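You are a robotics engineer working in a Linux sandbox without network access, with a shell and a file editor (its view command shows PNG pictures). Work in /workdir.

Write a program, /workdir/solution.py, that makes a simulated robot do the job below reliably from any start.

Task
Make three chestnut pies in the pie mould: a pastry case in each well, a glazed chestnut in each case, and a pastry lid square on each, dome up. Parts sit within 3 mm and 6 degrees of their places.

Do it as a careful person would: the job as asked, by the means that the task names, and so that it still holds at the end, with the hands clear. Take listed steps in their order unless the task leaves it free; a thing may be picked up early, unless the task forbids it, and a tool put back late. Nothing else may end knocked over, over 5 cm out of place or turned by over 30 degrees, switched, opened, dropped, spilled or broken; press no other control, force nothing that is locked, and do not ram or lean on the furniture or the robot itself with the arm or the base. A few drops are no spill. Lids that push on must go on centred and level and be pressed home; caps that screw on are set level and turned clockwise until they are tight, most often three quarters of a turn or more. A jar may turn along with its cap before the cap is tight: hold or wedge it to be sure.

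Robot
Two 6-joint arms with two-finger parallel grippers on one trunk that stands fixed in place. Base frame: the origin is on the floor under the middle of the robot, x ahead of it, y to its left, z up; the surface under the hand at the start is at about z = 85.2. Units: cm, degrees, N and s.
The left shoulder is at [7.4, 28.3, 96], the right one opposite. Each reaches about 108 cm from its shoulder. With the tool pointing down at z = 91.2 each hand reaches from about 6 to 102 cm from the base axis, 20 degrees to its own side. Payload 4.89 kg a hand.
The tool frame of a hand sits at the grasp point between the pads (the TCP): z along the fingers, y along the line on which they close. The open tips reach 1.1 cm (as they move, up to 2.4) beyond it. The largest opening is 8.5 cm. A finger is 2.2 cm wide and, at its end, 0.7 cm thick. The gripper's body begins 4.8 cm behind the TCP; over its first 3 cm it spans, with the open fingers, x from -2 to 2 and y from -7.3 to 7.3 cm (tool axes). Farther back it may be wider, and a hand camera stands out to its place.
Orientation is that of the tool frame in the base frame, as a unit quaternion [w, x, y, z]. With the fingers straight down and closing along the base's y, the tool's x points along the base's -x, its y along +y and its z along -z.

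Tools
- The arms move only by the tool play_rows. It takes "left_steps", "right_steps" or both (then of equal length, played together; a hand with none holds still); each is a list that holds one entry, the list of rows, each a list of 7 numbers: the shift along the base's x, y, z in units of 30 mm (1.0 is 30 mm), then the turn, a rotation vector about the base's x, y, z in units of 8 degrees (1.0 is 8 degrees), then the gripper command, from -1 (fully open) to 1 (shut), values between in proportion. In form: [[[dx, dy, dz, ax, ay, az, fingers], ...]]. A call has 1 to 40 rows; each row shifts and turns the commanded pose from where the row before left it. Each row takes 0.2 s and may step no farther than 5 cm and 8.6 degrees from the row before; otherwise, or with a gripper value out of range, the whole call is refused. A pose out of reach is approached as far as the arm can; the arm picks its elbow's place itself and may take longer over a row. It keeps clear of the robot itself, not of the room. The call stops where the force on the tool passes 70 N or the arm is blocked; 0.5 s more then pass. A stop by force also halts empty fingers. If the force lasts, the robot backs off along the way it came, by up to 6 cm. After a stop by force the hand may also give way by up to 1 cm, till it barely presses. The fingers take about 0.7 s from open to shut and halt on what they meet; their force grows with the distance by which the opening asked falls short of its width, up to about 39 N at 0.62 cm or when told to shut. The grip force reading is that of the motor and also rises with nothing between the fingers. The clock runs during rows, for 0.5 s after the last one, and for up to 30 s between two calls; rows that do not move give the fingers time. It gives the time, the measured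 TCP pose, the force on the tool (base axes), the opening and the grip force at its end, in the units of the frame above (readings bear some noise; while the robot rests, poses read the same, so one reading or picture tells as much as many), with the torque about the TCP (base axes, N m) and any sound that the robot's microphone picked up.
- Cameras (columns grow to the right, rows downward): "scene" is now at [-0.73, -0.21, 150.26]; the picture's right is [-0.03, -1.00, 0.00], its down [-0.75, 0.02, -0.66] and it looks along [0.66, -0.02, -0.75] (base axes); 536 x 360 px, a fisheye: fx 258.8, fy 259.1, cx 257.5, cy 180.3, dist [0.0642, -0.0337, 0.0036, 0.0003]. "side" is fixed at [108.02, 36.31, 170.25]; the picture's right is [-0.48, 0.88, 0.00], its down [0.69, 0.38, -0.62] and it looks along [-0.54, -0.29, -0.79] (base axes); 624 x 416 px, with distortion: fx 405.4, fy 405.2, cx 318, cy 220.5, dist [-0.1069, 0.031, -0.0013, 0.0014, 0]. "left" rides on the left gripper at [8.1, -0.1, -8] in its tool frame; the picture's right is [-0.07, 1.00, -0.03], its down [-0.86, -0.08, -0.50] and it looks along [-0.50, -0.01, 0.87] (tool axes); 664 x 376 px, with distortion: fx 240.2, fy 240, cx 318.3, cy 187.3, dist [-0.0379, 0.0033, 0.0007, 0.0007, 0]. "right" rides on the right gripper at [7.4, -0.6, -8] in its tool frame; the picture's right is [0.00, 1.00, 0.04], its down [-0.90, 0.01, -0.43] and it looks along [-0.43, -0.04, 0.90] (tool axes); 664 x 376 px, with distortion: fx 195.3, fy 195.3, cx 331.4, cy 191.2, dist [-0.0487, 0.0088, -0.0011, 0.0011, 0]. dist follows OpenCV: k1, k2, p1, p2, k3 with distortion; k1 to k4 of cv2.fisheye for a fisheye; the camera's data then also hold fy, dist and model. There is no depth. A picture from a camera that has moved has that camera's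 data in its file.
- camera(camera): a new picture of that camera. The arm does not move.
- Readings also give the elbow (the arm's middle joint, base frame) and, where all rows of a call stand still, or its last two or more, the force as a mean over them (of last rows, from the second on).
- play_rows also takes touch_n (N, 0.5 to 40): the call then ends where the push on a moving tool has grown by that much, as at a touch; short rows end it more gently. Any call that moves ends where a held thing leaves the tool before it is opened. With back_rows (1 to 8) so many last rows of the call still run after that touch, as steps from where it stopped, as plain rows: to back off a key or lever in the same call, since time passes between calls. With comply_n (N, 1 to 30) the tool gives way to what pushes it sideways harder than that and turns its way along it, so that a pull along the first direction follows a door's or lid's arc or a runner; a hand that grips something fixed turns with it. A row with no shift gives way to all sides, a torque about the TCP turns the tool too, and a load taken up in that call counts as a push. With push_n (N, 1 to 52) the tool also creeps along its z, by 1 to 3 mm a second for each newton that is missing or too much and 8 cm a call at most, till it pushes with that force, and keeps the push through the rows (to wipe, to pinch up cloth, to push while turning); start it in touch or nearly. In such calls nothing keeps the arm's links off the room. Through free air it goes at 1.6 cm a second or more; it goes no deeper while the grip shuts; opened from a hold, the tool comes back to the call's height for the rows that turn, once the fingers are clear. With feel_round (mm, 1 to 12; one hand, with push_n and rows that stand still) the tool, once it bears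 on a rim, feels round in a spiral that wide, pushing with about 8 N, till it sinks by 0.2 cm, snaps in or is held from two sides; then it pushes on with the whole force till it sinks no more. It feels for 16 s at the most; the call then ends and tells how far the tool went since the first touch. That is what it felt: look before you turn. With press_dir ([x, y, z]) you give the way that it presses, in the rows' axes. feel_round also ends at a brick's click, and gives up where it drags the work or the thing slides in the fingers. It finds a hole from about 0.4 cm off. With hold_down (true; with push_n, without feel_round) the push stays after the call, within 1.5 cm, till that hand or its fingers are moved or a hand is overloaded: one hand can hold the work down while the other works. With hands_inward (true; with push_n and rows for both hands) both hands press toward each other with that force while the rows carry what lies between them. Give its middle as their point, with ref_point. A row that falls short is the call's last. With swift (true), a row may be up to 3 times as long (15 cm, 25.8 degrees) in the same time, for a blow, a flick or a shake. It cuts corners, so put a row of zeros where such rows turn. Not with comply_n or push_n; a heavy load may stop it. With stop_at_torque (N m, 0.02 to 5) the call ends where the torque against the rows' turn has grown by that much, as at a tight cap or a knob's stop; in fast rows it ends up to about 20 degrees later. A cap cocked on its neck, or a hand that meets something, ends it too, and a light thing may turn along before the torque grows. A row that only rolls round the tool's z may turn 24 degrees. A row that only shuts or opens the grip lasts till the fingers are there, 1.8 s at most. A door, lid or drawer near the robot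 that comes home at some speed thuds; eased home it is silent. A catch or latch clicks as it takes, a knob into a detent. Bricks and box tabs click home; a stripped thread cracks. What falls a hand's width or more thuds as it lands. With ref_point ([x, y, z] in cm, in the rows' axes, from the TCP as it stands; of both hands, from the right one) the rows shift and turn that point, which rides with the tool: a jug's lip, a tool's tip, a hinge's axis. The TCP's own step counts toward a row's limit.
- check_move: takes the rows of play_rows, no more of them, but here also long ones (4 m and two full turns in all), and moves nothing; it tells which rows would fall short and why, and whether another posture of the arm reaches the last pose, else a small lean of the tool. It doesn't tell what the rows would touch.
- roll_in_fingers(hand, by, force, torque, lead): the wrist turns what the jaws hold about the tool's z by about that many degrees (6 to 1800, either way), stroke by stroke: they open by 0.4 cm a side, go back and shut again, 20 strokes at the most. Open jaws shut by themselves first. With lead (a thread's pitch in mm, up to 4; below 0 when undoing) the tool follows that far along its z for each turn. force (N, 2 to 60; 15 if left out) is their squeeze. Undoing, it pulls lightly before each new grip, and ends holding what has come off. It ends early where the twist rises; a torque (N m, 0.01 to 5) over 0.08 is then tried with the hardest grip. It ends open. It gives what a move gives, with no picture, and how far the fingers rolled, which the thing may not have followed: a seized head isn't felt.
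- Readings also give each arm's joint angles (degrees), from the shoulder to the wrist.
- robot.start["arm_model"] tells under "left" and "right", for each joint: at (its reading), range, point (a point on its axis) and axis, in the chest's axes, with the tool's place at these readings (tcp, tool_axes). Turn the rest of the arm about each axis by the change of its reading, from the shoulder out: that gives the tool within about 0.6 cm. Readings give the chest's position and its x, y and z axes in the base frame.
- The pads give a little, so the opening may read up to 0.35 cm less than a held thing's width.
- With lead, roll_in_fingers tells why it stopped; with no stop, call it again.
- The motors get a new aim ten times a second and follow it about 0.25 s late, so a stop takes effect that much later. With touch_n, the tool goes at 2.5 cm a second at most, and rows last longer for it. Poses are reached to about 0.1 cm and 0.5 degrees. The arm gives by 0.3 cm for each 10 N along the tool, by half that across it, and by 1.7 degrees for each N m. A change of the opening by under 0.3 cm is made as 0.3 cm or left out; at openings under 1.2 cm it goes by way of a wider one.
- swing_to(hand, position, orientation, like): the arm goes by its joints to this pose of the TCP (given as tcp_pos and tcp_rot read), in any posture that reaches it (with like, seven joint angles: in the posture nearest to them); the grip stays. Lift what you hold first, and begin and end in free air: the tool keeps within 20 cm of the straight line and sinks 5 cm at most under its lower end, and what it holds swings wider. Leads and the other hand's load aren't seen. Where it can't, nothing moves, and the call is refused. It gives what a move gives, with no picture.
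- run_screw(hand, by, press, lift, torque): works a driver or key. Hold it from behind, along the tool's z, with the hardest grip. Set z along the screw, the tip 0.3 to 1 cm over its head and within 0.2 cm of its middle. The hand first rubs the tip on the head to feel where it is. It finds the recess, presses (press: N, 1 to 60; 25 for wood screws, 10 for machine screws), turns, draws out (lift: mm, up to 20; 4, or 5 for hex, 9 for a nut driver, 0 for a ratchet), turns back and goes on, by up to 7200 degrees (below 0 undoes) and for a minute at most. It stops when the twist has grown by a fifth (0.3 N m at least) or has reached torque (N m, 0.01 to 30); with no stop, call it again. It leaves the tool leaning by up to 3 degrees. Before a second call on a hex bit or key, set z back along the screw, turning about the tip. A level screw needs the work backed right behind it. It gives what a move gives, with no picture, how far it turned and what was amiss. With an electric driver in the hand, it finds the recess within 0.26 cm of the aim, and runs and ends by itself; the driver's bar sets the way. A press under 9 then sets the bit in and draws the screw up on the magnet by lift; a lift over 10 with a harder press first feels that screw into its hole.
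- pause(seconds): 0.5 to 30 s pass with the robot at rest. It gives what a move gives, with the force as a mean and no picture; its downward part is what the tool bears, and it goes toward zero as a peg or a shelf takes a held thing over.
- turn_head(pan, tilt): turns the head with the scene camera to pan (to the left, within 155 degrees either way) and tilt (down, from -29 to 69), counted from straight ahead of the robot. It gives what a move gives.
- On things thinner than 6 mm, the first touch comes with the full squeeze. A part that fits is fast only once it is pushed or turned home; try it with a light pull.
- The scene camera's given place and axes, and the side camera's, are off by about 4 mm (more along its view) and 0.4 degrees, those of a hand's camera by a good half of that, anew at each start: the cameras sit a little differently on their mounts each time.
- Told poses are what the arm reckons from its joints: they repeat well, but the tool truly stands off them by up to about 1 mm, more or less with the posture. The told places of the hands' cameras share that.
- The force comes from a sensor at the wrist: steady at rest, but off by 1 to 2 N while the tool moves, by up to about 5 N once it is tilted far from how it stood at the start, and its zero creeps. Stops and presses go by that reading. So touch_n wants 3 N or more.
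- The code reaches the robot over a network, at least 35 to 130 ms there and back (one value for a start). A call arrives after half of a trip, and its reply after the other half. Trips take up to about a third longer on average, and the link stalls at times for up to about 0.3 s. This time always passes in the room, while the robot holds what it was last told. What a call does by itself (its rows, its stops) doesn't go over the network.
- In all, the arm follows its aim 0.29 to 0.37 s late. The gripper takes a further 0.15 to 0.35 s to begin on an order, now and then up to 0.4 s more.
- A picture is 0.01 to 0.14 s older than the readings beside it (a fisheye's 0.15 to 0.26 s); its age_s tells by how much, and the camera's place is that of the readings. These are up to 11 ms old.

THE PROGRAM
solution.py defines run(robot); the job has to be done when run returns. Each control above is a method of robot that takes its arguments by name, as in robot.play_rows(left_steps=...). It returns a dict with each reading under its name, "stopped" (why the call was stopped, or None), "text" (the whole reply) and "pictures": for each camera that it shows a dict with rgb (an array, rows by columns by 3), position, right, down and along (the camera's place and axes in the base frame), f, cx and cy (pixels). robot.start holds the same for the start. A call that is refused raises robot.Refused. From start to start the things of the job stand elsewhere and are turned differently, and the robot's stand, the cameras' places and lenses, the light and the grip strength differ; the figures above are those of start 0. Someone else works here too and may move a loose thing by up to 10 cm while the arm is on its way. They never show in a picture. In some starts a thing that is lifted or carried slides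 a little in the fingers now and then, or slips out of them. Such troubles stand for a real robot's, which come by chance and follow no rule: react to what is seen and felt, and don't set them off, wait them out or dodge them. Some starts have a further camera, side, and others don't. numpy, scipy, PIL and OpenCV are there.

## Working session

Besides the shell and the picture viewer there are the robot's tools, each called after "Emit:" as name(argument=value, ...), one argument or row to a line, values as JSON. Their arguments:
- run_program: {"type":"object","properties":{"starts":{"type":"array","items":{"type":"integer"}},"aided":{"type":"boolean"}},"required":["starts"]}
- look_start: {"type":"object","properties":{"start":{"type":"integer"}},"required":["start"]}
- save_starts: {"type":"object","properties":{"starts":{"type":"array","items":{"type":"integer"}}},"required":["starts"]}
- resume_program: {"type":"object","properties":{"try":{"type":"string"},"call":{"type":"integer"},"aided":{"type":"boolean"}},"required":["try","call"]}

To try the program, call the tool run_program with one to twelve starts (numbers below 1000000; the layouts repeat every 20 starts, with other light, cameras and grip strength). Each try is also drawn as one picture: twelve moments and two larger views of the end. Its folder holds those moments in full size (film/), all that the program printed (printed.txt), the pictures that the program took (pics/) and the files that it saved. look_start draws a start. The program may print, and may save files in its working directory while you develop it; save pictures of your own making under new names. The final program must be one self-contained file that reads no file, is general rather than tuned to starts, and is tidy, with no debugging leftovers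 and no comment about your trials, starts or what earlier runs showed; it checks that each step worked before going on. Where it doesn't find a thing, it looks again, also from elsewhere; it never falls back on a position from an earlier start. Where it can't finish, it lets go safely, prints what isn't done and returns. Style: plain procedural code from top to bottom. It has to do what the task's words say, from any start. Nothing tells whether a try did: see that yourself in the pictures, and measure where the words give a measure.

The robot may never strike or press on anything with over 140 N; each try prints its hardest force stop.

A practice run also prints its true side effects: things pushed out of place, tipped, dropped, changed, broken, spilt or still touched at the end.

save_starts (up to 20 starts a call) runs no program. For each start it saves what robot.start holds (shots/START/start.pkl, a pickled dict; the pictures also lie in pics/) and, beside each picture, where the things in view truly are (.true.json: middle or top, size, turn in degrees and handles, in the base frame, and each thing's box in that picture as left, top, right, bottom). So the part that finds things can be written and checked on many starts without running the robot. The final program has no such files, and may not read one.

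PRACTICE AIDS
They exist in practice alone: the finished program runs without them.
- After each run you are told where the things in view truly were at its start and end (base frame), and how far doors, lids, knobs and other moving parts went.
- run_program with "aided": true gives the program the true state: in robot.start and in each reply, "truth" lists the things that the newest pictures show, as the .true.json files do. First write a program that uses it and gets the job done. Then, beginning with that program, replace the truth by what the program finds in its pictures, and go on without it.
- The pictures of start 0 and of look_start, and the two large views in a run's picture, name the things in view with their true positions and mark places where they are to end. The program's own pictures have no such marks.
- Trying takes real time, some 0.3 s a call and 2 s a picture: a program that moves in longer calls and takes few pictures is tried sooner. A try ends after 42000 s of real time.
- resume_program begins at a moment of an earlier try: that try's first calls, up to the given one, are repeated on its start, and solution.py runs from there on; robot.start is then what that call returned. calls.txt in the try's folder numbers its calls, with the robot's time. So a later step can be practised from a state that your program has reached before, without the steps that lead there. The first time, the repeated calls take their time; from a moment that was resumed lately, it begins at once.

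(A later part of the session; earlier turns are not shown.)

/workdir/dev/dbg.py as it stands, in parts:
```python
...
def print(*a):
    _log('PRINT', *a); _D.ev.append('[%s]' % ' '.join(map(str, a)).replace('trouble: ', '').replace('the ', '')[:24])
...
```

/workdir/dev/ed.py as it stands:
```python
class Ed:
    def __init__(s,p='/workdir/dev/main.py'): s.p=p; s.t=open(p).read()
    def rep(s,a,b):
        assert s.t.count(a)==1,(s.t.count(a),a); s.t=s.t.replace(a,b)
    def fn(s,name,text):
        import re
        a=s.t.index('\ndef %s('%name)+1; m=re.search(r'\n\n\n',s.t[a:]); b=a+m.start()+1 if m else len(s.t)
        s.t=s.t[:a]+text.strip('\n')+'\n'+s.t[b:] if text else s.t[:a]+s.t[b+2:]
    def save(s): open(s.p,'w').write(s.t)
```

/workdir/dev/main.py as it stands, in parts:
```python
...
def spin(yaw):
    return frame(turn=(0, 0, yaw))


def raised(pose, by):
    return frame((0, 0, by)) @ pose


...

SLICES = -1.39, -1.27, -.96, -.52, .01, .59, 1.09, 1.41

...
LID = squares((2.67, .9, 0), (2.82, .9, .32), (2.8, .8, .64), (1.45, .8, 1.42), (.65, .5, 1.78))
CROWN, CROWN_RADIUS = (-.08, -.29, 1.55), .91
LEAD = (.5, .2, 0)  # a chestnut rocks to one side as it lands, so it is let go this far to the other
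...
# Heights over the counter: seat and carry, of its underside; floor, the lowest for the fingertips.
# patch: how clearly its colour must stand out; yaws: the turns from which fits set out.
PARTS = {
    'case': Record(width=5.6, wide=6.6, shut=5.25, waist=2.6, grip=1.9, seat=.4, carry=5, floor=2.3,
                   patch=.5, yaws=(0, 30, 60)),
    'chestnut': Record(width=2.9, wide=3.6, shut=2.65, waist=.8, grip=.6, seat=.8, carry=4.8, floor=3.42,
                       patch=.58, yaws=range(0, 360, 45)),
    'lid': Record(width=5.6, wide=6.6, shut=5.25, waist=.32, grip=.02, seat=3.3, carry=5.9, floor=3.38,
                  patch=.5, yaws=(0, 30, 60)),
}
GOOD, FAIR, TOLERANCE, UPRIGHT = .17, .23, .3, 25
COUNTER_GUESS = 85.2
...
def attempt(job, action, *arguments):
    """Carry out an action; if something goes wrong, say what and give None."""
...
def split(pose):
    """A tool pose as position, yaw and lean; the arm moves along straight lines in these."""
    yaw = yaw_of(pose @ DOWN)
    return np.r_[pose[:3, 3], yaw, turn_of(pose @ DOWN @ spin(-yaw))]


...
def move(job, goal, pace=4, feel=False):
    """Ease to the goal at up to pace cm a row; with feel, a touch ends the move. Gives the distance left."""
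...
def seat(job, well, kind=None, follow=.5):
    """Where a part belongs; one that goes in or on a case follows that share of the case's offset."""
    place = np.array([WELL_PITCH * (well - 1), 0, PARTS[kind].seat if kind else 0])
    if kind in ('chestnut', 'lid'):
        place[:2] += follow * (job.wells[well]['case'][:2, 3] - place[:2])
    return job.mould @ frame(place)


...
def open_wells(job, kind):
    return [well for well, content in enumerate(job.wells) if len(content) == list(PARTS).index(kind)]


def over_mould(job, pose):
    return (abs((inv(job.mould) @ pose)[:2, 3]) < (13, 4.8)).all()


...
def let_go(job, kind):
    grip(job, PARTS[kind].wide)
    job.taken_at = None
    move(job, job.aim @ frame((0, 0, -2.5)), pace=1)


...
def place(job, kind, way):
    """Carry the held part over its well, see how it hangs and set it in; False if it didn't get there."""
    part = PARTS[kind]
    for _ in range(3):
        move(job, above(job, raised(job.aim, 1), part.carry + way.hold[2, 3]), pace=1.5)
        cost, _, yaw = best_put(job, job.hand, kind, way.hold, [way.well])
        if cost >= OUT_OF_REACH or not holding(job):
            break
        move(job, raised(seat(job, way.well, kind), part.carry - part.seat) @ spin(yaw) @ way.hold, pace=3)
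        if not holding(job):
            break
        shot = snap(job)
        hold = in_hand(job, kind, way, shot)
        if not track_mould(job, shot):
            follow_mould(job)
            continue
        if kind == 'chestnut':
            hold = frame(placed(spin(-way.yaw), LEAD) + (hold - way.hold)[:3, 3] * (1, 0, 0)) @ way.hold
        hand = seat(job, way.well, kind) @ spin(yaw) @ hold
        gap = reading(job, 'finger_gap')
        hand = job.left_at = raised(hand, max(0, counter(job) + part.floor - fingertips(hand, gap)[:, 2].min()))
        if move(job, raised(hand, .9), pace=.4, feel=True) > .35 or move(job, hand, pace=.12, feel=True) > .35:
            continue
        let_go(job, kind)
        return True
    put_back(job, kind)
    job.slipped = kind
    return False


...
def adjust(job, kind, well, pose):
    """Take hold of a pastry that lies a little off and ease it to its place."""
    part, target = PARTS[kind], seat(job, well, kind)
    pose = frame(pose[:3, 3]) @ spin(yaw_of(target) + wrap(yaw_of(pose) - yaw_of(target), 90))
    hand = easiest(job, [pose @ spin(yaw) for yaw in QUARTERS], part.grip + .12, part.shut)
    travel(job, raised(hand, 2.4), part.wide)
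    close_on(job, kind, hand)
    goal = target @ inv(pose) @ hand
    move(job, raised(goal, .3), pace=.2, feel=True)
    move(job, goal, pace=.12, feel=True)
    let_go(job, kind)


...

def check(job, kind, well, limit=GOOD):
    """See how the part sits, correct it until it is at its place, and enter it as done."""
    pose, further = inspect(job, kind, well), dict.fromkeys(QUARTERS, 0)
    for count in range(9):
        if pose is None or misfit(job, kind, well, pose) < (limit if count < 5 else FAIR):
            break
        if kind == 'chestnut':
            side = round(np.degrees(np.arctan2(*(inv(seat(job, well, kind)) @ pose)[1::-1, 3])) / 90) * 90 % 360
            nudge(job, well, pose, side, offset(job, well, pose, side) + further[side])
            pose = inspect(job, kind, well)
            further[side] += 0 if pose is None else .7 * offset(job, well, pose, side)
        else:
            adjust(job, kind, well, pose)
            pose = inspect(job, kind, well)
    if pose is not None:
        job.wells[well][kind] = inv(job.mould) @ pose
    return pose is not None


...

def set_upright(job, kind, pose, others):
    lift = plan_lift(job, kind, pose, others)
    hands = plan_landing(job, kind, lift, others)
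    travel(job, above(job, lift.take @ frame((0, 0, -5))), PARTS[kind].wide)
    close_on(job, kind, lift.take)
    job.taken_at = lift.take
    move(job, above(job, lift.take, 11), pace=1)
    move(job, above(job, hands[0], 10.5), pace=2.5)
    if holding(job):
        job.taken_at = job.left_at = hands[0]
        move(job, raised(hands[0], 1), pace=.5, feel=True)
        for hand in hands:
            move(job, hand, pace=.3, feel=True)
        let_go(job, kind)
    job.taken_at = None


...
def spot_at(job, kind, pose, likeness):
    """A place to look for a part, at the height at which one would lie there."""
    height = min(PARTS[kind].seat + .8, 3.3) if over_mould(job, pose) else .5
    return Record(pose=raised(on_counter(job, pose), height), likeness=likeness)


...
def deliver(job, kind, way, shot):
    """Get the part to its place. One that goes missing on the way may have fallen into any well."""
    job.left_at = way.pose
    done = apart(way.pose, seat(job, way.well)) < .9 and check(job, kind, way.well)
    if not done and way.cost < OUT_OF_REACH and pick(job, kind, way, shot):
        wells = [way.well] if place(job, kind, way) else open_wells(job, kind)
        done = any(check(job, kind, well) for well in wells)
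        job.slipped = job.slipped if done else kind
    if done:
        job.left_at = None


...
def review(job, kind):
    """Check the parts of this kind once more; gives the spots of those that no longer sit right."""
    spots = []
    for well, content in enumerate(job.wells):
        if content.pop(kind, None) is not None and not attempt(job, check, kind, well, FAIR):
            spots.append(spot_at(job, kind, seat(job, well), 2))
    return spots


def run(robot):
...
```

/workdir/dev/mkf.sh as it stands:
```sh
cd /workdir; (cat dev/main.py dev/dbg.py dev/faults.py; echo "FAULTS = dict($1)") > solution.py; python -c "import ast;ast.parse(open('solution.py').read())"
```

```bash
cd /workdir; awk '{print NR, $0}' runs/052_start606/log.txt | grep -E " (n|a)[0-9]|,a[0-9]|l[3-9]" | cut -c1-80; echo; awk 'NR%20==1{printf "%d:%s%s %s | ", NR,$5,$6,$7}' runs/052_start606/log.txt; echo; awk '{if ($8!="") c[int(NR/30)]++} END{for(i=0;i<14;i++) printf "%d ", c[i]}' runs/052_start606/log.txt
```

```text
2 -0.03 3 0.03 0.9 (5.33, 1.1) 88.9 n1/-5
6 0.27 3 0.33 0.1 (5.28, 1.5) 88.9 n1/2,l2/0
19 -0.03 1 -0.06 0.1 (5.33, 1.1) 88.9 n7/-10
91 -0.03 1 0.07 0.3 (5.33, 1.8) 88.9 n4/5,a1/-2
96 0.27 3 0.26 0.9 (5.28, 1.6) 88.8 l3/0
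155 0.27 1 0.26 0.2 (5.16, 2.4) 88.9 n3/-2,l3/0,a1/-2
156 0.27 3 0.28 0.7 (5.28, 1.8) 88.9 l3/0
200 -0.03 3 -0.05 2.0 (5.33, 1.6) 88.8 n2/1
207 0.12 1 0.11 0.4 (5.23, 0.9) 88.9 l3/0
217 -0.03 1 -0.10 1.9 (5.28, 1.5) 89.0 l4/0
218 -0.03 3 -0.04 1.5 (5.33, 1.0) 88.9 l3/0
231 0.12 1 0.10 0.3 (5.33, 1.3) 89.1 l3/-2
235 -0.03 1 0.06 1.8 (5.23, 2.2) 88.8 a1/-4
270 0.27 3 0.28 0.4 (5.33, 1.4) 88.9 l3/-1
282 0.27 3 0.16 0.2 (5.33, 1.3) 88.9 l2/2,a0/2
295 -0.03 1 0.03 0.6 (5.23, 1.6) 89.2 l4/0
326 -0.03 3 -0.02 0.0 (5.21, 2.0) 88.8 n6/327
341 0.27 1 0.27 0.7 (5.16, 2.2) 88.8 l4/-1
362 -0.03 3 -0.07 1.6 (5.33, 0.9) 88.8 a2/1
392 -0.03 3 -0.01 -0.1 (5.33, 1.2) 88.9 l3/0
398 -0.03 3 -0.05 0.6 (5.21, 1.3) 88.9 n4/-15,l2/0
405 0.12 1 0.17 0.5 (5.28, 1.9) 88.9 l3/0
406 0.12 3 0.08 0.6 (5.33, 1.6) 88.9 n3/-3,l7/-178,a3/-1
407 0.27 1 0.29 0.4 (5.23, 1.6) 88.7 l8/0

1:(5.28,1.6) 88.9 | 21:(5.28,1.7) 88.9 | 41:(5.16,2.4) 88.9 | 61:(5.33,1.6) 88.8 | 81:(5.23,1.3) 88.9 | 101:(5.35,1.3) 88.9 | 121:(5.16,2.0) 88.9 | 141:(5.28,1.6) 88.8 | 161:(5.28,1.2) 88.9 | 181:(5.16,2.2) 88.9 | 201:(5.23,1.5) 88.9 | 221:(5.35,0.6) 88.9 | 241:(5.16,3.2) 88.9 | 261:(5.28,1.8) 88.9 | 281:(5.28,2.0) 88.9 | 301:(5.28,2.1) 88.9 | 321:(5.33,1.6) 88.9 | 341:(5.16,2.2) 88.8 | 361:(5.16,2.2) 88.8 | 381:(5.28,1.6) 88.9 | 401:(5.33,0.8) 88.9 | 
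8 8 7 6 7 5 8 7 1 9 6 4 10 11 
```

```bash
cd /workdir/dev; python3 - <<'E'
from ed import *
e=Ed()
e.rep("""# patch: how clearly its colour must stand out; yaws: the turns from which fits set out.
""","""# hover: how far over its seat it is let go, so that the hand doesn't jolt what lies under it.
# patch: how clearly its colour must stand out; yaws: the turns from which fits set out.
""")
e.rep("""floor=2.3,
                   patch=.5""","""floor=2.3,
                   hover=0, patch=.5""")
e.rep("""floor=3.42,
                       patch=.58""","""floor=3.42,
                       hover=0, patch=.58""")
e.rep("""floor=3.38,
                  patch=.5""","""floor=3.38,
                  hover=.28, patch=.5""")
e.rep("""        hand = seat(job, way.well, kind) @ spin(yaw) @ hold
""","""        hand = raised(seat(job, way.well, kind), part.hover) @ spin(yaw) @ hold
""")
e.rep("""    move(job, goal, pace=.12, feel=True)
    let_go(job, kind)
""","""    move(job, raised(goal, part.hover), pace=.12, feel=True)
    let_go(job, kind)
""")
e.rep("""    set_upright(job, kind, pose, others)
    if kind == 'lid' and over_mould(job, pose):
        for well in open_wells(job, kind):
            check(job, 'chestnut', well, FAIR)
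""","""    set_upright(job, kind, pose, others)
""")
e.rep("""    job.left_at = way.pose
    done =""","""    job.left_at = way.pose
    if kind == job.slipped == 'lid' and not over_mould(job, way.pose):
        check(job, 'chestnut', way.well, FAIR)
    done =""")
e.rep("""            spots.append(spot_at(job, kind, seat(job, well), 2))
    return spots
""","""            spots.append(spot_at(job, kind, seat(job, well), 2))
            job.slipped = kind
    return spots
""")
e.save()
E
awk 'length>120' main.py; sh mkf.sh "lid=2,tilted=.3"
```

```text
(no output)
```

Emit:
run_program(
  starts=[703,707,713],
  aided=true,
)

```text
start 703: the program ran to its end; ended at 668 s after 425 calls; force stops 0; side effects: none; picture: runs/053_start703/film.png
truly, at the start (base frame, cm): pie mould middle [69.1, -5.7, 87.1], turned 43.0 degrees; pastry case middle [69.6, 27.9, 88.0], turned 55.0 degrees; glazed chestnut middle [55.7, -2.2, 87.5], turned -118.0 degrees; pastry lid middle [46.7, -14.2, 87.5], turned 118.0 degrees; pastry case middle [53.3, -21.2, 88.0], turned -102.0 degrees; glazed chestnut middle [53.2, 2.7, 87.5], turned 172.0 degrees; pastry lid middle [64.7, 22.1, 87.5], turned 145.0 degrees; pastry case middle [82.8, 15.2, 88.0], turned 118.0 degrees; glazed chestnut middle [50.8, -1.3, 87.5], turned 43.0 degrees; pastry lid middle [40.9, -5.6, 87.5], turned -42.0 degrees; shallow chestnut dish middle [53.8, -1.3, 86.8], turned 49.0 degrees; green board middle [45.6, -15.0, 86.3], turned 38.0 degrees; blue board middle [75.0, 19.8, 86.3], turned 55.0 degrees
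truly, at the end (base frame, cm): pie mould middle [69.1, -5.7, 87.1], turned 43.0 degrees; pastry case middle [63.1, -11.2, 87.8], turned 42.0 degrees; glazed chestnut middle [68.9, -5.7, 87.8], turned -139.0 degrees; pastry lid middle [63.0, -11.2, 90.2], turned 133.0 degrees; pastry case middle [69.0, -5.7, 87.8], turned -136.0 degrees; glazed chestnut middle [62.9, -11.1, 87.8], turned -139.0 degrees; pastry lid middle [75.2, -0.1, 90.2], turned 133.0 degrees; pastry case middle [75.1, -0.2, 87.8], turned 43.0 degrees; glazed chestnut middle [75.2, -0.3, 87.8], turned 42.0 degrees; pastry lid middle [69.1, -5.8, 90.2], turned 131.0 degrees
truly, parts that move: scale power button slides from 0 (shut) to 2 (open) mm: -0 at the start, -0 to -0 on the way, -0 at the end; scale tare button slides from 0 (shut) to 2 (open) mm: -0 at the start, -0 to -0 on the way, -0 at the end
M ca C F ca ca / ch D ch N N ch N ch D ch N / li DROP [a lid slipped out of fin] !check !check !check li S(t26 true t26 d0.1) U(c0 l0 r0) li drop [a lid slipped out of fin] !check !check !check li A li li /
OK 0.10 0.11 0.10 | 0.27 0.21 0.21 | 0.13 0.10 0.10 | 86 pics

start 707: the program ran to its end; ended at 609 s after 383 calls; force stops 0; side effects: none; picture: runs/053_start707/film.png
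truly, at the start (base frame, cm): pie mould middle [62.5, -5.8, 86.2], turned 94.0 degrees; pastry case middle [38.3, 17.0, 87.2], turned -75.0 degrees; glazed chestnut middle [52.1, -11.5, 86.7], turned 35.0 degrees; pastry lid middle [47.0, -25.4, 86.6], turned 169.0 degrees; pastry case middle [52.1, 28.1, 86.6], turned 79.0 degrees; glazed chestnut middle [45.9, -12.4, 86.7], turned -109.0 degrees; pastry lid middle [56.2, -27.3, 86.6], turned 177.0 degrees; pastry case middle [64.3, -27.5, 87.2], turned -108.0 degrees; glazed chestnut middle [48.6, -16.5, 86.7], turned 55.0 degrees; pastry lid middle [60.9, 16.4, 86.6], turned 176.0 degrees; green board middle [56.7, -27.5, 85.4], turned 89.0 degrees; blue board middle [50.3, 15.5, 85.4], turned 95.0 degrees; shallow chestnut dish middle [48.1, -13.5, 85.9], turned 108.0 degrees; kitchen scale middle [67.5, 43.6, 86.2], turned 136.0 degrees; scale power button middle [74.1, 43.1, 86.9], slid to -0.0 (shut 0.0, open 0.2); small pan support middle [87.7, 8.1, 87.8], turned 102.0 degrees
truly, at the end (base frame, cm): pie mould middle [62.5, -5.8, 86.2], turned 94.0 degrees; pastry case middle [62.5, -5.9, 87.0], turned -86.0 degrees; glazed chestnut middle [63.2, -14.0, 87.0], turned 95.0 degrees; pastry lid middle [62.6, -5.8, 89.3], turned -176.0 degrees; pastry case middle [63.1, -13.9, 87.0], turned 93.0 degrees; glazed chestnut middle [62.5, -5.7, 87.0], turned -93.0 degrees; pastry lid middle [62.1, 2.4, 89.3], turned -176.0 degrees; pastry case middle [62.1, 2.5, 87.0], turned -86.0 degrees; glazed chestnut middle [62.1, 2.4, 87.0], turned 92.0 degrees; pastry lid middle [63.2, -13.9, 89.3], turned -176.0 degrees; egg wash bowl middle [63.8, 68.8, 87.4], turned 41.0 degrees; scale tare button middle [66.6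, 49.3, 86.9], slid to -0.0 (shut 0.0, open 0.2); kitchen scale middle [67.5, 43.6, 86.2], turned 136.0 degrees
truly, parts that move: scale power button slides from 0 (shut) to 2 (open) mm: -0 at the start, -0 to -0 on the way, -0 at the end; scale tare button slides from 0 (shut) to 2 (open) mm: -0 at the start, -0 to -0 on the way, -0 at the end
M ca C F ca ca C F / ch N ch ch D ch / li li drop [a lid slipped out of fin] !check !check li drop [a lid slipped out of fin] !check !check li S(t168 true t168 d0.0) U(c11 l60 r-90) slip li li /
OK 0.18 0.11 0.12 | 0.14 0.11/y-7 0.18 | 0.13 0.10 0.19 | 80 pics

start 713: the program ran to its end; ended at 551 s after 349 calls; force stops 0; side effects: none; picture: runs/053_start713/film.png
truly, at the start (base frame, cm): pie mould middle [65.4, -7.5, 86.6], turned -142.0 degrees; pastry case middle [36.0, -12.7, 87.6], turned 42.0 degrees; glazed chestnut middle [59.0, 5.2, 87.1], turned -149.0 degrees; pastry lid middle [82.8, 7.6, 87.0], turned 46.0 degrees; pastry case middle [82.4, 25.6, 87.0], turned 111.0 degrees; glazed chestnut middle [59.4, 11.7, 87.1], turned 140.0 degrees; pastry lid middle [42.9, -17.3, 87.0], turned 134.0 degrees; pastry case middle [74.7, 10.3, 87.6], turned 130.0 degrees; glazed chestnut middle [56.0, 8.1, 87.1], turned -126.0 degrees; pastry lid middle [48.9, -23.7, 87.0], turned 170.0 degrees; green board middle [41.8, -19.2, 85.8], turned 45.0 degrees; shallow chestnut dish middle [58.7, 7.7, 86.3], turned 46.0 degrees; blue board middle [75.5, 12.7, 85.8], turned 48.0 degrees
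truly, at the end (base frame, cm): pie mould middle [65.4, -7.5, 86.6], turned -142.0 degrees; pastry case middle [71.9, -2.5, 87.4], turned 38.0 degrees; glazed chestnut middle [71.9, -2.4, 87.4], turned -149.0 degrees; pastry lid middle [59.0, -12.6, 89.7], turned 38.0 degrees; pastry case middle [58.9, -12.5, 87.4], turned 38.0 degrees; glazed chestnut middle [65.5, -7.6, 87.4], turned 29.0 degrees; pastry lid middle [71.9, -2.5, 89.7], turned 38.0 degrees; pastry case middle [65.4, -7.5, 87.4], turned 127.0 degrees; glazed chestnut middle [59.0, -12.6, 87.4], turned -141.0 degrees; pastry lid middle [65.4, -7.5, 89.7], turned -141.0 degrees
truly, parts that move: scale power button slides from 0 (shut) to 2 (open) mm: -0 at the start, -0 to -0 on the way, -0 at the end; scale tare button slides from 0 (shut) to 2 (open) mm: -0 at the start, -0 to -0 on the way, -0 at the end
M ca C F ca ca / ch N N ch ch D ch / li drop [a lid slipped out of fin] !check !check !check li li DROP [a lid slipped out of fin] !check !check li li /
OK 0.07 0.05 0.07 | 0.11 0.15/y-9 0.09/y-7 | 0.10 0.00 0.04 | 74 pics
```

```bash
cd /workdir/dev; cp main.py main_v9.py; cp main.py ../solution.py; awk '/REVIEW  chestnut/{c=1} c' ../runs/053_start703/log.txt | grep "inspect ('chestnut" | cut -c1-160; cat > t57.py <<'E'
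import re,glob,numpy as np
np.set_printoptions(precision=3,suppress=True)
A=[]
for f in sorted(glob.glob('/workdir/runs/0[345]*/log.txt')):
    t=open(f).read()
    if 'REVIEW  chestnut' not in t: continue
    last={}
    for m in re.finditer(r"inspect \('chestnut', (\d)\) <(\S+) (\S+) \S+ y(\S+) .*TRUE \[([^\]]*)\]",t[t.index('REVIEW  chestnut'):]):
        last[m[1]]=[float(m[2]),float(m[3]),float(m[4]),*map(float,m[5].split()[:2])]
    A+=last.values()
A=np.array(A); e=A[:,:2]-A[:,3:]; a=np.radians(A[:,2]); own=np.c_[e[:,0]*np.cos(a)+e[:,1]*np.sin(a),-e[:,0]*np.sin(a)+e[:,1]*np.cos(a)]
print(len(A),'mould frame',e.mean(0),e.std(0),'own frame',own.mean(0),own.std(0))
print('measured',np.sort(np.hypot(*A[:,:2].T))[-8:],'true',np.sort(np.hypot(*A[:,3:].T))[-8:])
E
python3 t57.py
```

```text
361    inspect ('chestnut', 0) <-0.03 0.15 0.80 y-178.2 t0.0>  86.81 y-16.4 t0.0> o0.83 i0.83 s1.00 TRUE [-0.02  0.26 -0.05 -0.86  0.  ]
363    inspect ('chestnut', 1) <-0.17 0.07 0.80 y180.0 t0.0>  86.81 y-19.9 t0.0> o0.82 i0.82 s1.00 TRUE [-0.15  0.14 -0.05 -1.86  0.  ]
364    inspect ('chestnut', 2) <-0.07 -0.12 0.80 y-1.0 t0.0> 9 86.81 y41.8 t0.0> o0.92 i0.92 s1.00 TRUE [-0.06 -0.19 -0.05 -0.87  0.  ]
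492    inspect ('chestnut', 1) <-0.16 0.08 0.80 y179.7 t0.0>  86.81 y-15.6 t0.0> o0.84 i0.84 s1.00 TRUE [-0.15  0.14 -0.05 -1.87  0.  ]
536    inspect ('chestnut', 1) <-0.15 0.07 0.80 y-177.8 t0.0>  86.81 y-13.4 t0.0> o0.84 i0.84 s1.00 TRUE [-0.15  0.14 -0.05 -1.9   0.  ]
587    inspect ('chestnut', 0) <-0.02 0.12 0.80 y-179.1 t0.0>  86.81 y-19.6 t0.0> o0.83 i0.83 s1.00 TRUE [-0.02  0.26 -0.05 -1.9   0.  ]
624    inspect ('chestnut', 2) <-0.09 -0.12 0.80 y-0.4 t0.0> 5 86.81 y42.5 t0.0> o0.94 i0.94 s1.00 TRUE [-0.06 -0.2  -0.05 -0.92  0.  ]
53 mould frame [-0.006  0.005] [0.06  0.075] own frame [-0.006  0.024] [0.059 0.072]
measured [0.15  0.161 0.161 0.166 0.18  0.181 0.184 0.212] true [0.192 0.197 0.204 0.205 0.206 0.209 0.261 0.276]
```

```bash
cd /workdir/dev; cat > t58.py <<'E'
import re,glob,numpy as np
np.set_printoptions(precision=2,suppress=True,linewidth=200)
A=[]
for f in sorted(glob.glob('/workdir/runs/04[2-6]*/log.txt')+glob.glob('/workdir/runs/053*/log.txt')):
    prev=n=None
    for l in open(f):
        m=re.search(r"inspect \('chestnut', (\d)\) <(\S+) (\S+) \S+ y(\S+) ",l)
        if 'NUDGE' in l: n=list(map(float,l.split()[-2:]))
        if m:
            cur=np.array([float(m[2]),float(m[3])])
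            if n:
                a=np.radians(n[0]); u=np.array([np.cos(a),np.sin(a)])
                A.append([round((n[0]-yaw)/90)%4*90,n[1],(prev-cur)@u,abs((prev-cur)@[u[1],-u[0]]),np.hypot(*prev),np.hypot(*cur)])
            prev,n,yaw=cur,None,float(m[4])
A=np.array(A)
for s in (0,90,180,270):
    for lo,hi in ((0,.2),(.2,.35),(.35,2)):
        B=A[(A[:,0]==s)&(A[:,1]>lo)&(A[:,1]<=hi)]
        if len(B): print(s,lo,len(B),'push,moved,side,before,after',B[:,1:].mean(0),B[:,1:].std(0))
E
python3 t58.py
```

```text
0 0 9 push,moved,side,before,after [0.16 0.14 0.03 0.19 0.14] [0.02 0.11 0.03 0.05 0.07]
0 0.2 5 push,moved,side,before,after [0.26 0.23 0.04 0.28 0.13] [0.04 0.08 0.04 0.07 0.09]
0 0.35 1 push,moved,side,before,after [0.36 0.24 0.01 0.39 0.18] [0. 0. 0. 0. 0.]
90 0 12 push,moved,side,before,after [0.16 0.13 0.03 0.17 0.1 ] [0.02 0.07 0.03 0.04 0.06]
90 0.2 7 push,moved,side,before,after [0.3  0.23 0.04 0.32 0.15] [0.03 0.07 0.03 0.04 0.08]
180 0 4 push,moved,side,before,after [0.15 0.25 0.06 0.19 0.09] [0.06 0.06 0.05 0.03 0.04]
180 0.2 23 push,moved,side,before,after [0.29 0.35 0.04 0.3  0.14] [0.04 0.07 0.03 0.05 0.06]
180 0.35 40 push,moved,side,before,after [0.42 0.42 0.03 0.47 0.17] [0.04 0.06 0.03 0.06 0.1 ]
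270 0 12 push,moved,side,before,after [0.16 0.17 0.03 0.18 0.09] [0.03 0.07 0.02 0.04 0.05]
270 0.2 11 push,moved,side,before,after [0.25 0.29 0.04 0.26 0.09] [0.03 0.06 0.03 0.03 0.05]
270 0.35 6 push,moved,side,before,after [0.42 0.35 0.04 0.46 0.27] [0.04 0.15 0.03 0.07 0.07]
```

```bash
cd /workdir/dev; cmp main.py main_v9.py && python3 - <<'E'
from ed import *
e=Ed()
e.rep("SLICES = -1.39, -1.27, -.96, -.52, .01, .59, 1.09, 1.41","SLICES = -1.37, -1.25, -.94, -.5, .03, .61, 1.11, 1.43")
e.rep("(-.08, -.29, 1.55)","(-.08, -.27, 1.55)")
e.rep("""# patch: how clearly""","""# good: the misfit under which it is left as it lies.
# patch: how clearly""")
e.rep("hover=0, patch=.5,","hover=0, good=.16, patch=.5,")
e.rep("hover=0, patch=.58,","hover=0, good=.12, patch=.58,")
e.rep("hover=.28, patch=.5,","hover=.28, good=.18, patch=.5,")
e.rep("GOOD, FAIR, TOLERANCE, UPRIGHT = .17, .23, .3, 25","LEEWAY, FAIR, TOLERANCE, UPRIGHT = .07, .23, .3, 25")
e.rep("def check(job, kind, well, limit=GOOD):","def check(job, kind, well, leeway=0):")
e.rep("< (limit if count < 5 else FAIR):","< min(FAIR, PARTS[kind].good + leeway + .012 * count):")
e.rep("check(job, 'chestnut', way.well, FAIR)","check(job, 'chestnut', way.well, LEEWAY)")
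e.rep("attempt(job, check, kind, well, FAIR)","attempt(job, check, kind, well, LEEWAY)")
e.save()
E
grep -n "GOOD\|FAIR\|LEEWAY" main.py; awk 'length>120' main.py; python3 -c "import main"; cp main.py ../solution.py; cp main.py main_v10.py
```

```text
128:LEEWAY, FAIR, TOLERANCE, UPRIGHT = .07, .23, .3, 25
932:        if pose is None or misfit(job, kind, well, pose) < min(FAIR, PARTS[kind].good + leeway + .012 * count):
1133:        check(job, 'chestnut', way.well, LEEWAY)
1176:        if content.pop(kind, None) is not None and not attempt(job, check, kind, well, LEEWAY):
```

Emit:
run_program(
  starts=[801,804,806,808,810,812,814,817,818,819],
)

```text
start 801: the program ran to its end; ended at 713 s after 390 calls; force stops 0; side effects: none; picture: runs/054_start801/film.png
truly, at the start (base frame, cm): pie mould middle [71.3, -10.0, 86.5], turned -132.0 degrees; pastry case middle [74.4, 30.5, 87.3], turned 53.0 degrees; glazed chestnut middle [62.4, 5.6, 87.0], turned 79.0 degrees; pastry lid middle [75.8, 21.8, 86.9], turned 26.0 degrees; pastry case middle [87.0, 22.7, 87.2], turned -105.0 degrees; glazed chestnut middle [58.9, 7.8, 87.0], turned 48.0 degrees; pastry lid middle [54.8, -25.5, 86.9], turned 149.0 degrees; pastry case middle [81.9, 14.2, 87.5], turned 87.0 degrees; glazed chestnut middle [56.2, 2.2, 87.0], turned -124.0 degrees; pastry lid middle [88.8, 10.9, 86.9], turned -24.0 degrees; blue board middle [51.2, -18.2, 85.7], turned 19.0 degrees; shallow chestnut dish middle [58.4, 5.2, 86.3], turned 62.0 degrees; green board middle [82.1, 16.7, 85.7], turned 39.0 degrees
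truly, at the end (base frame, cm): pie mould middle [72.6, -2.6, 86.5], turned -132.0 degrees; pastry case middle [67.2, -8.5, 87.3], turned 47.0 degrees; glazed chestnut middle [67.0, -8.5, 87.3], turned 38.0 degrees; pastry lid middle [72.6, -2.5, 89.6], turned -43.0 degrees; pastry case middle [72.6, -2.5, 87.3], turned -132.0 degrees; glazed chestnut middle [72.6, -2.5, 87.3], turned 30.0 degrees; pastry lid middle [78.1, 3.5, 89.6], turned 138.0 degrees; pastry case middle [78.1, 3.5, 87.3], turned 48.0 degrees; glazed chestnut middle [78.1, 3.4, 87.3], turned -134.0 degrees; pastry lid middle [67.1, -8.6, 89.6], turned -42.0 degrees
truly, parts that move: scale power button slides from 0 (shut) to 2 (open) mm: -0 at the start, -0 to -0 on the way, -0 at the end; scale tare button slides from 0 (shut) to 2 (open) mm: -0 at the start, -0 to -0 on the way, -0 at the end

start 804: the program ran to its end; ended at 461 s after 279 calls; force stops 0; side effects: none; picture: runs/054_start804/film.png
truly, at the start (base frame, cm): pie mould middle [61.2, -6.3, 86.3], turned 50.0 degrees; pastry case middle [61.4, 27.2, 87.3], turned -148.0 degrees; glazed chestnut middle [53.1, 2.9, 86.8], turned -115.0 degrees; pastry lid middle [29.7, -11.9, 86.7], turned -26.0 degrees; pastry case middle [76.4, 29.1, 86.7], turned -105.0 degrees; glazed chestnut middle [51.0, 8.0, 86.8], turned 135.0 degrees; pastry lid middle [37.2, -15.8, 86.7], turned 159.0 degrees; pastry case middle [73.3, 13.3, 87.3], turned -143.0 degrees; glazed chestnut middle [48.4, 3.2, 86.8], turned 97.0 degrees; pastry lid middle [44.9, -23.5, 86.7], turned -40.0 degrees; blue board middle [67.7, 18.1, 85.5], turned 51.0 degrees; shallow chestnut dish middle [50.5, 3.7, 86.1], turned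 42.0 degrees; green board middle [38.0, -16.5, 85.5], turned 51.0 degrees; scale power button middle [94.0, 19.2, 87.0], slid to -0.0 (shut 0.0, open 0.2); kitchen scale middle [94.4, 25.7, 86.4], turned 47.0 degrees; small pan support middle [84.6, -16.4, 87.9], turned 50.0 degrees
truly, at the end (base frame, cm): pie mould middle [61.2, -6.3, 86.3], turned 50.0 degrees; pastry case middle [61.2, -6.4, 87.1], turned 140.0 degrees; glazed chestnut middle [55.8, -12.6, 87.1], turned -135.0 degrees; pastry lid middle [61.2, -6.4, 89.4], turned -40.0 degrees; pastry case middle [55.9, -12.6, 87.1], turned -130.0 degrees; glazed chestnut middle [66.4, -0.2, 87.1], turned 43.0 degrees; pastry lid middle [56.0, -12.6, 89.4], turned 140.0 degrees; pastry case middle [66.5, -0.1, 87.1], turned -130.0 degrees; glazed chestnut middle [61.2, -6.4, 87.1], turned 58.0 degrees; pastry lid middle [66.5, -0.1, 89.4], turned -40.0 degrees
truly, parts that move: scale power button slides from 0 (shut) to 2 (open) mm: -0 at the start, -0 to -0 on the way, -0 at the end; scale tare button slides from 0 (shut) to 2 (open) mm: -0 at the start, -0 to -0 on the way, -0 at the end

start 806: the program ran to its end; ended at 617 s after 370 calls; force stops 0; side effects: none; picture: runs/054_start806/film.png
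truly, at the start (base frame, cm): pie mould middle [53.5, 31.3, 85.3], turned -99.0 degrees; pastry case middle [26.5, 54.9, 86.0], turned 120.0 degrees; glazed chestnut middle [35.8, 34.8, 85.8], turned -73.0 degrees; pastry lid middle [34.0, 8.6, 85.7], turned 21.0 degrees; pastry case middle [38.0, 55.5, 86.3], turned 123.0 degrees; glazed chestnut middle [29.2, 37.1, 85.8], turned 15.0 degrees; pastry lid middle [42.8, 8.3, 85.7], turned 119.0 degrees; pastry case middle [49.2, 55.5, 86.3], turned -102.0 degrees; glazed chestnut middle [31.5, 33.0, 85.8], turned -97.0 degrees; pastry lid middle [53.8, 7.4, 85.7], turned 2.0 degrees; green board middle [44.0, 8.0, 84.5], turned 91.0 degrees; kitchen scale middle [54.1, 70.5, 85.3], turned 83.0 degrees; blue board middle [42.7, 56.8, 84.5], turned 85.0 degrees; scale tare button middle [58.1, 74.7, 86.0], slid to -0.0 (shut 0.0, open 0.2); scale power button middle [57.7, 65.0, 86.0], slid to -0.0 (shut 0.0, open 0.2); egg wash bowl middle [58.5, 102.0, 86.5], turned 85.0 degrees
truly, at the end (base frame, cm): pie mould middle [53.5, 31.3, 85.3], turned -99.0 degrees; pastry case middle [53.7, 31.3, 86.1], turned 81.0 degrees; glazed chestnut middle [52.3, 23.2, 86.1], turned -102.0 degrees; pastry lid middle [52.3, 23.2, 88.4], turned 81.0 degrees; pastry case middle [52.3, 23.3, 86.1], turned 81.0 degrees; glazed chestnut middle [53.6, 31.4, 86.1], turned -98.0 degrees; pastry lid middle [53.6, 31.4, 88.4], turned 171.0 degrees; pastry case middle [54.8, 39.4, 86.1], turned 171.0 degrees; glazed chestnut middle [54.8, 39.4, 86.1], turned -102.0 degrees; pastry lid middle [54.8, 39.4, 88.4], turned -9.0 degrees; blue board middle [42.7, 56.8, 84.5], turned 85.0 degrees; scale power button middle [57.7, 65.0,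 86.0], slid to -0.0 (shut 0.0, open 0.2); kitchen scale middle [54.1, 70.5, 85.3], turned 83.0 degrees; shallow chestnut dish middle [32.3, 36.9, 85.0], turned 97.0 degrees; scale tare button middle [58.1, 74.7, 86.0], slid to -0.0 (shut 0.0, open 0.2)
truly, parts that move: scale tare button slides from 0 (shut) to 2 (open) mm: -0 at the start, -0 to -0 on the way, -0 at the end; scale power button slides from 0 (shut) to 2 (open) mm: -0 at the start, -0 to -0 on the way, -0 at the end

start 808: the program ran to its end; ended at 571 s after 338 calls; force stops 0; side effects: none; picture: runs/054_start808/film.png
truly, at the start (base frame, cm): pie mould middle [61.7, 1.0, 86.1], turned 49.0 degrees; pastry case middle [62.8, 32.8, 86.8], turned 122.0 degrees; glazed chestnut middle [45.7, 8.7, 86.5], turned 89.0 degrees; pastry lid middle [66.9, 28.1, 86.5], turned -140.0 degrees; pastry case middle [57.0, 21.6, 86.4], turned -35.0 degrees; glazed chestnut middle [44.4, 15.7, 86.5], turned -41.0 degrees; pastry lid middle [74.1, 23.7, 86.5], turned -51.0 degrees; pastry case middle [42.5, -16.2, 87.0], turned -72.0 degrees; glazed chestnut middle [41.9, 11.1, 86.5], turned -74.0 degrees; pastry lid middle [78.3, 14.8, 86.5], turned 165.0 degrees; blue board middle [37.3, -10.8, 85.3], turned 46.0 degrees; green board middle [73.6, 21.7, 85.3], turned 45.0 degrees; shallow chestnut dish middle [45.3, 12.4, 85.8], turned 35.0 degrees; scale power button middle [87.0, 26.8, 86.7], slid to -0.0 (shut 0.0, open 0.2); kitchen scale middle [92.6, 30.1, 86.1], turned -10.0 degrees
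truly, at the end (base frame, cm): pie mould middle [61.7, 1.0, 86.1], turned 49.0 degrees; pastry case middle [61.7, 0.9, 86.8], turned 139.0 degrees; glazed chestnut middle [61.8, 1.0, 86.8], turned 46.0 degrees; pastry lid middle [67.1, 7.2, 89.2], turned 139.0 degrees; pastry case middle [56.3, -5.2, 86.8], turned -41.0 degrees; glazed chestnut middle [56.3, -5.2, 86.8], turned -129.0 degrees; pastry lid middle [61.7, 0.9, 89.2], turned -131.0 degrees; pastry case middle [67.2, 7.2, 86.8], turned -41.0 degrees; glazed chestnut middle [67.1, 7.2, 86.8], turned -130.0 degrees; pastry lid middle [56.4, -5.2, 89.2], turned 139.0 degrees
truly, parts that move: scale power button slides from 0 (shut) to 2 (open) mm: -0 at the start, -0 to -0 on the way, -0 at the end; scale tare button slides from 0 (shut) to 2 (open) mm: -0 at the start, -0 to -0 on the way, -0 at the end

start 810: the program ran to its end; ended at 463 s after 285 calls; force stops 0; side effects: none; picture: runs/054_start810/film.png
truly, at the start (base frame, cm): pie mould middle [62.3, -10.8, 86.4], turned 63.0 degrees; pastry case middle [82.2, 24.1, 86.8], turned -62.0 degrees; glazed chestnut middle [48.8, -7.0, 86.9], turned -53.0 degrees; pastry lid middle [44.2, -25.6, 86.8], turned -19.0 degrees; pastry case middle [58.7, 9.4, 86.8], turned -37.0 degrees; glazed chestnut middle [45.4, -2.9, 86.9], turned 108.0 degrees; pastry lid middle [37.5, -21.3, 86.8], turned -30.0 degrees; pastry case middle [33.6, -13.3, 87.4], turned -112.0 degrees; glazed chestnut middle [42.5, -5.4, 86.9], turned -96.0 degrees; pastry lid middle [80.8, 4.9, 86.8], turned -115.0 degrees; blue board middle [73.8, 12.7, 85.6], turned 46.0 degrees; shallow chestnut dish middle [46.5, -5.8, 86.2], turned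 46.0 degrees; green board middle [39.5, -20.6, 85.6], turned 42.0 degrees
truly, at the end (base frame, cm): pie mould middle [62.3, -10.8, 86.4], turned 63.0 degrees; pastry case middle [62.3, -10.8, 87.2], turned -117.0 degrees; glazed chestnut middle [66.0, -3.6, 87.2], turned -117.0 degrees; pastry lid middle [62.3, -10.8, 89.5], turned -27.0 degrees; pastry case middle [58.7, -18.1, 87.2], turned -27.0 degrees; glazed chestnut middle [58.6, -18.1, 87.2], turned 60.0 degrees; pastry lid middle [66.0, -3.5, 89.5], turned -27.0 degrees; pastry case middle [66.1, -3.5, 87.2], turned -117.0 degrees; glazed chestnut middle [62.1, -10.8, 87.2], turned -118.0 degrees; pastry lid middle [58.6, -18.1, 89.5], turned -117.0 degrees
truly, parts that move: scale power button slides from 0 (shut) to 2 (open) mm: -0 at the start, -0 to -0 on the way, -0 at the end; scale tare button slides from 0 (shut) to 2 (open) mm: -0 at the start, -0 to -0 on the way, -0 at the end

start 812: the program ran to its end; ended at 448 s after 276 calls; force stops 0; side effects: none; picture: runs/054_start812/film.png
truly, at the start (base frame, cm): pie mould middle [54.9, 26.5, 85.3], turned 85.0 degrees; pastry case middle [41.6, 38.2, 85.7], turned -126.0 degrees; glazed chestnut middle [43.4, 22.1, 85.8], turned 28.0 degrees; pastry lid middle [37.0, 1.6, 85.7], turned 113.0 degrees; pastry case middle [47.8, 49.5, 86.3], turned -22.0 degrees; glazed chestnut middle [38.2, 23.2, 85.8], turned -132.0 degrees; pastry lid middle [55.7, 46.3, 85.7], turned -130.0 degrees; pastry case middle [44.9, 5.9, 86.3], turned 142.0 degrees; glazed chestnut middle [39.8, 18.5, 85.8], turned 97.0 degrees; pastry lid middle [54.0, 4.1, 85.7], turned -168.0 degrees; green board middle [46.7, 4.7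, 84.5], turned 95.0 degrees; blue board middle [48.1, 48.4, 84.5], turned 85.0 degrees; shallow chestnut dish middle [40.8, 21.3, 85.1], turned 79.0 degrees; scale power button middle [67.2, 64.0, 86.0], slid to -0.0 (shut 0.0, open 0.2); kitchen scale middle [68.3, 70.5, 85.4], turned 41.0 degrees
truly, at the end (base frame, cm): pie mould middle [54.9, 26.5, 85.3], turned 85.0 degrees; pastry case middle [54.1, 18.3, 86.1], turned -96.0 degrees; glazed chestnut middle [54.1, 18.3, 86.1], turned 66.0 degrees; pastry lid middle [55.8, 34.6, 88.4], turned 175.0 degrees; pastry case middle [55.0, 26.6, 86.1], turned -95.0 degrees; glazed chestnut middle [54.8, 26.5, 86.1], turned -97.0 degrees; pastry lid middle [54.2, 18.3, 88.4], turned 175.0 degrees; pastry case middle [55.8, 34.7, 86.1], turned 175.0 degrees; glazed chestnut middle [55.7, 34.6, 86.1], turned 86.0 degrees; pastry lid middle [55.0, 26.5, 88.4], turned 174.0 degrees; blue board middle [48.1, 48.4, 84.5], turned 85.0 degrees; kitchen scale middle [68.3, 70.5, 85.4], turned 41.0 degrees
truly, parts that move: scale power button slides from 0 (shut) to 2 (open) mm: -0 at the start, -0 to -0 on the way, -0 at the end; scale tare button slides from 0 (shut) to 2 (open) mm: -0 at the start, -0 to -0 on the way, -0 at the end

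start 814: the program ran to its end; ended at 471 s after 296 calls; force stops 0; side effects: none; picture: runs/054_start814/film.png
truly, at the start (base frame, cm): pie mould middle [71.7, 0.6, 85.2], turned 93.0 degrees; pastry case middle [74.3, -20.0, 86.1], turned -41.0 degrees; glazed chestnut middle [60.0, 4.7, 85.6], turned -105.0 degrees; pastry lid middle [58.7, -25.6, 85.6], turned -105.0 degrees; pastry case middle [56.2, 22.9, 86.1], turned -35.0 degrees; glazed chestnut middle [56.4, 6.7, 85.6], turned -40.0 degrees; pastry lid middle [66.4, -24.8, 85.6], turned 16.0 degrees; pastry case middle [63.0, 28.8, 86.1], turned 159.0 degrees; glazed chestnut middle [57.6, 1.4, 85.6], turned 8.0 degrees; pastry lid middle [46.5, 23.6, 85.6], turned -87.0 degrees; green board middle [67.3, -22.7, 84.4], turned 100.0 degrees; blue board middle [56.3, 27.0, 84.4], turned 99.0 degrees; shallow chestnut dish middle [57.1, 4.5, 84.9], turned 110.0 degrees; kitchen scale middle [68.7, 45.2, 85.2], turned 104.0 degrees; scale power button middle [74.0, 41.3, 85.8], slid to -0.0 (shut 0.0, open 0.2); scale tare button middle [71.0, 50.5, 85.8], slid to -0.0 (shut 0.0, open 0.2)
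truly, at the end (base frame, cm): pie mould middle [71.7, 0.6, 85.2], turned 93.0 degrees; pastry case middle [72.1, -7.6, 85.9], turned -87.0 degrees; glazed chestnut middle [71.7, 0.7, 85.9], turned -88.0 degrees; pastry lid middle [71.3, 8.8, 88.3], turned -87.0 degrees; pastry case middle [71.3, 8.8, 85.9], turned 3.0 degrees; glazed chestnut middle [71.3, 8.8, 85.9], turned -87.0 degrees; pastry lid middle [71.8, 0.7, 88.3], turned 3.0 degrees; pastry case middle [71.8, 0.7, 85.9], turned -177.0 degrees; glazed chestnut middle [72.1, -7.6, 85.9], turned -88.0 degrees; pastry lid middle [72.1, -7.6, 88.3], turned -87.0 degrees; kitchen scale middle [68.7, 45.2, 85.2], turned 104.0 degrees; scale tare button middle [71.0, 50.5, 85.8], slid to -0.0 (shut 0.0, open 0.2)
truly, parts that move: scale power button slides from 0 (shut) to 2 (open) mm: -0 at the start, -0 to -0 on the way, -0 at the end; scale tare button slides from 0 (shut) to 2 (open) mm: -0 at the start, -0 to -0 on the way, -0 at the end

start 817: the program ran to its end; ended at 557 s after 337 calls; force stops 0; side effects: none; picture: runs/054_start817/film.png
truly, at the start (base frame, cm): pie mould middle [69.1, -10.9, 85.5], turned -132.0 degrees; pastry case middle [79.3, 23.1, 85.8], turned -53.0 degrees; glazed chestnut middle [52.8, -7.0, 85.9], turned 95.0 degrees; pastry lid middle [43.5, -14.9, 85.9], turned 129.0 degrees; pastry case middle [68.8, 6.2, 85.8], turned -49.0 degrees; glazed chestnut middle [51.3, 0.3, 85.9], turned 114.0 degrees; pastry lid middle [50.1, -22.2, 85.9], turned 43.0 degrees; pastry case middle [85.0, 1.1, 86.4], turned -11.0 degrees; glazed chestnut middle [48.4, -6.5, 85.9], turned -49.0 degrees; pastry lid middle [57.9, -26.9, 85.9], turned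 -47.0 degrees; green board middle [51.4, -22.8, 84.7], turned 51.0 degrees; shallow chestnut dish middle [51.7, -3.6, 85.2], turned 38.0 degrees; blue board middle [80.9, 7.5, 84.7], turned 44.0 degrees; small pan support middle [92.7, -22.3, 87.0], turned 60.0 degrees
truly, at the end (base frame, cm): pie mould middle [69.1, -10.9, 85.5], turned -132.0 degrees; pastry case middle [69.2, -11.0, 86.2], turned -132.0 degrees; glazed chestnut middle [74.7, -4.7, 86.2], turned 46.0 degrees; pastry lid middle [69.2, -10.9, 88.6], turned 138.0 degrees; pastry case middle [63.7, -16.9, 86.2], turned -42.0 degrees; glazed chestnut middle [69.2, -11.0, 86.2], turned 53.0 degrees; pastry lid middle [74.7, -4.9, 88.6], turned 48.0 degrees; pastry case middle [74.7, -4.8, 86.2], turned -42.0 degrees; glazed chestnut middle [63.7, -17.0, 86.2], turned -133.0 degrees; pastry lid middle [63.7, -17.0, 88.6], turned -42.0 degrees
truly, parts that move: scale power button slides from 0 (shut) to 2 (open) mm: -0 at the start, -0 to -0 on the way, -0 at the end; scale tare button slides from 0 (shut) to 2 (open) mm: -0 at the start, -0 to -0 on the way, -0 at the end

start 818: the program ran to its end; ended at 519 s after 318 calls; force stops 0; side effects: none; picture: runs/054_start818/film.png
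truly, at the start (base frame, cm): pie mould middle [59.6, 30.1, 85.2], turned -101.0 degrees; pastry case middle [54.8, 53.7, 86.1], turned -26.0 degrees; glazed chestnut middle [43.9, 18.8, 85.6], turned 149.0 degrees; pastry lid middle [42.3, 4.0, 85.6], turned 25.0 degrees; pastry case middle [46.1, 40.7, 85.5], turned -2.0 degrees; glazed chestnut middle [43.1, 25.6, 85.6], turned -136.0 degrees; pastry lid middle [35.1, 59.1, 85.6], turned -132.0 degrees; pastry case middle [50.4, 3.9, 86.1], turned 102.0 degrees; glazed chestnut middle [39.9, 20.3, 85.6], turned -121.0 degrees; pastry lid middle [60.8, 2.4, 85.6], turned 166.0 degrees; green board middle [50.4, 3.9, 84.4], turned 79.0 degrees; shallow chestnut dish middle [41.8, 22.1, 84.9], turned 69.0 degrees; blue board middle [44.1, 55.5, 84.4], turned 86.0 degrees; kitchen scale middle [58.1, 72.3, 85.2], turned 140.0 degrees; scale power button middle [64.7, 72.3, 85.8], slid to -0.0 (shut 0.0, open 0.2); scale tare button middle [56.7, 77.8, 85.8], slid to -0.0 (shut 0.0, open 0.2)
truly, at the end (base frame, cm): pie mould middle [59.6, 30.1, 85.2], turned -101.0 degrees; pastry case middle [59.7, 30.1, 85.9], turned -102.0 degrees; glazed chestnut middle [58.0, 22.2, 85.9], turned 76.0 degrees; pastry lid middle [59.6, 30.1, 88.3], turned 79.0 degrees; pastry case middle [58.0, 22.1, 85.9], turned -12.0 degrees; glazed chestnut middle [59.5, 30.1, 85.9], turned -97.0 degrees; pastry lid middle [58.0, 22.1, 88.3], turned 169.0 degrees; pastry case middle [61.2, 38.1, 85.9], turned 78.0 degrees; glazed chestnut middle [61.2, 38.2, 85.9], turned -116.0 degrees; pastry lid middle [61.2, 38.2, 88.3], turned 168.0 degrees; blue board middle [44.1, 55.5, 84.4], turned 86.0 degrees; kitchen scale middle [58.1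, 72.3, 85.2], turned 140.0 degrees; scale tare button middle [56.7, 77.8, 85.8], slid to -0.0 (shut 0.0, open 0.2); scale power button middle [64.7, 72.3, 85.8], slid to -0.0 (shut 0.0, open 0.2)
truly, parts that move: scale power button slides from 0 (shut) to 2 (open) mm: -0 at the start, -0 to -0 on the way, -0 at the end; scale tare button slides from 0 (shut) to 2 (open) mm: -0 at the start, -0 to -0 on the way, -0 at the end

start 819: the program ran to its end; ended at 527 s after 310 calls; force stops 0; side effects: none; picture: runs/054_start819/film.png
truly, at the start (base frame, cm): pie mould middle [83.9, -8.9, 86.1], turned 76.0 degrees; pastry case middle [74.7, -36.3, 87.0], turned -159.0 degrees; glazed chestnut middle [74.2, -11.1, 86.5], turned -116.0 degrees; pastry lid middle [71.1, 12.3, 86.5], turned -87.0 degrees; pastry case middle [67.7, 4.3, 86.4], turned -169.0 degrees; glazed chestnut middle [68.1, -8.2, 86.5], turned -170.0 degrees; pastry lid middle [80.7, 12.1, 86.5], turned 12.0 degrees; pastry case middle [66.6, -35.8, 87.0], turned 23.0 degrees; glazed chestnut middle [67.1, -13.0, 86.5], turned -176.0 degrees; pastry lid middle [86.5, -36.6, 86.5], turned 139.0 degrees; green board middle [76.0, -34.5, 85.3], turned 92.0 degrees; blue board middle [69.7, 14.4, 85.3], turned 88.0 degrees; shallow chestnut dish middle [69.5, -10.7, 85.8], turned 75.0 degrees; scale power button middle [84.8, 26.0, 86.7], slid to -0.0 (shut 0.0, open 0.2)
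truly, at the end (base frame, cm): pie mould middle [83.9, -8.9, 86.1], turned 76.0 degrees; pastry case middle [83.9, -8.9, 86.8], turned 167.0 degrees; glazed chestnut middle [83.9, -8.8, 86.8], turned -104.0 degrees; pastry lid middle [83.9, -8.9, 89.2], turned -103.0 degrees; pastry case middle [82.0, -16.9, 86.8], turned 167.0 degrees; glazed chestnut middle [82.0, -16.8, 86.8], turned 75.0 degrees; pastry lid middle [85.9, -0.9, 89.2], turned -13.0 degrees; pastry case middle [85.9, -0.8, 86.8], turned -14.0 degrees; glazed chestnut middle [85.9, -0.8, 86.8], turned 61.0 degrees; pastry lid middle [82.0, -16.9, 89.2], turned 166.0 degrees
truly, parts that move: scale power button slides from 0 (shut) to 2 (open) mm: -0 at the start, -0 to -0 on the way, -0 at the end; scale tare button slides from 0 (shut) to 2 (open) mm: -0 at the start, -0 to -0 on the way, -0 at the end
```

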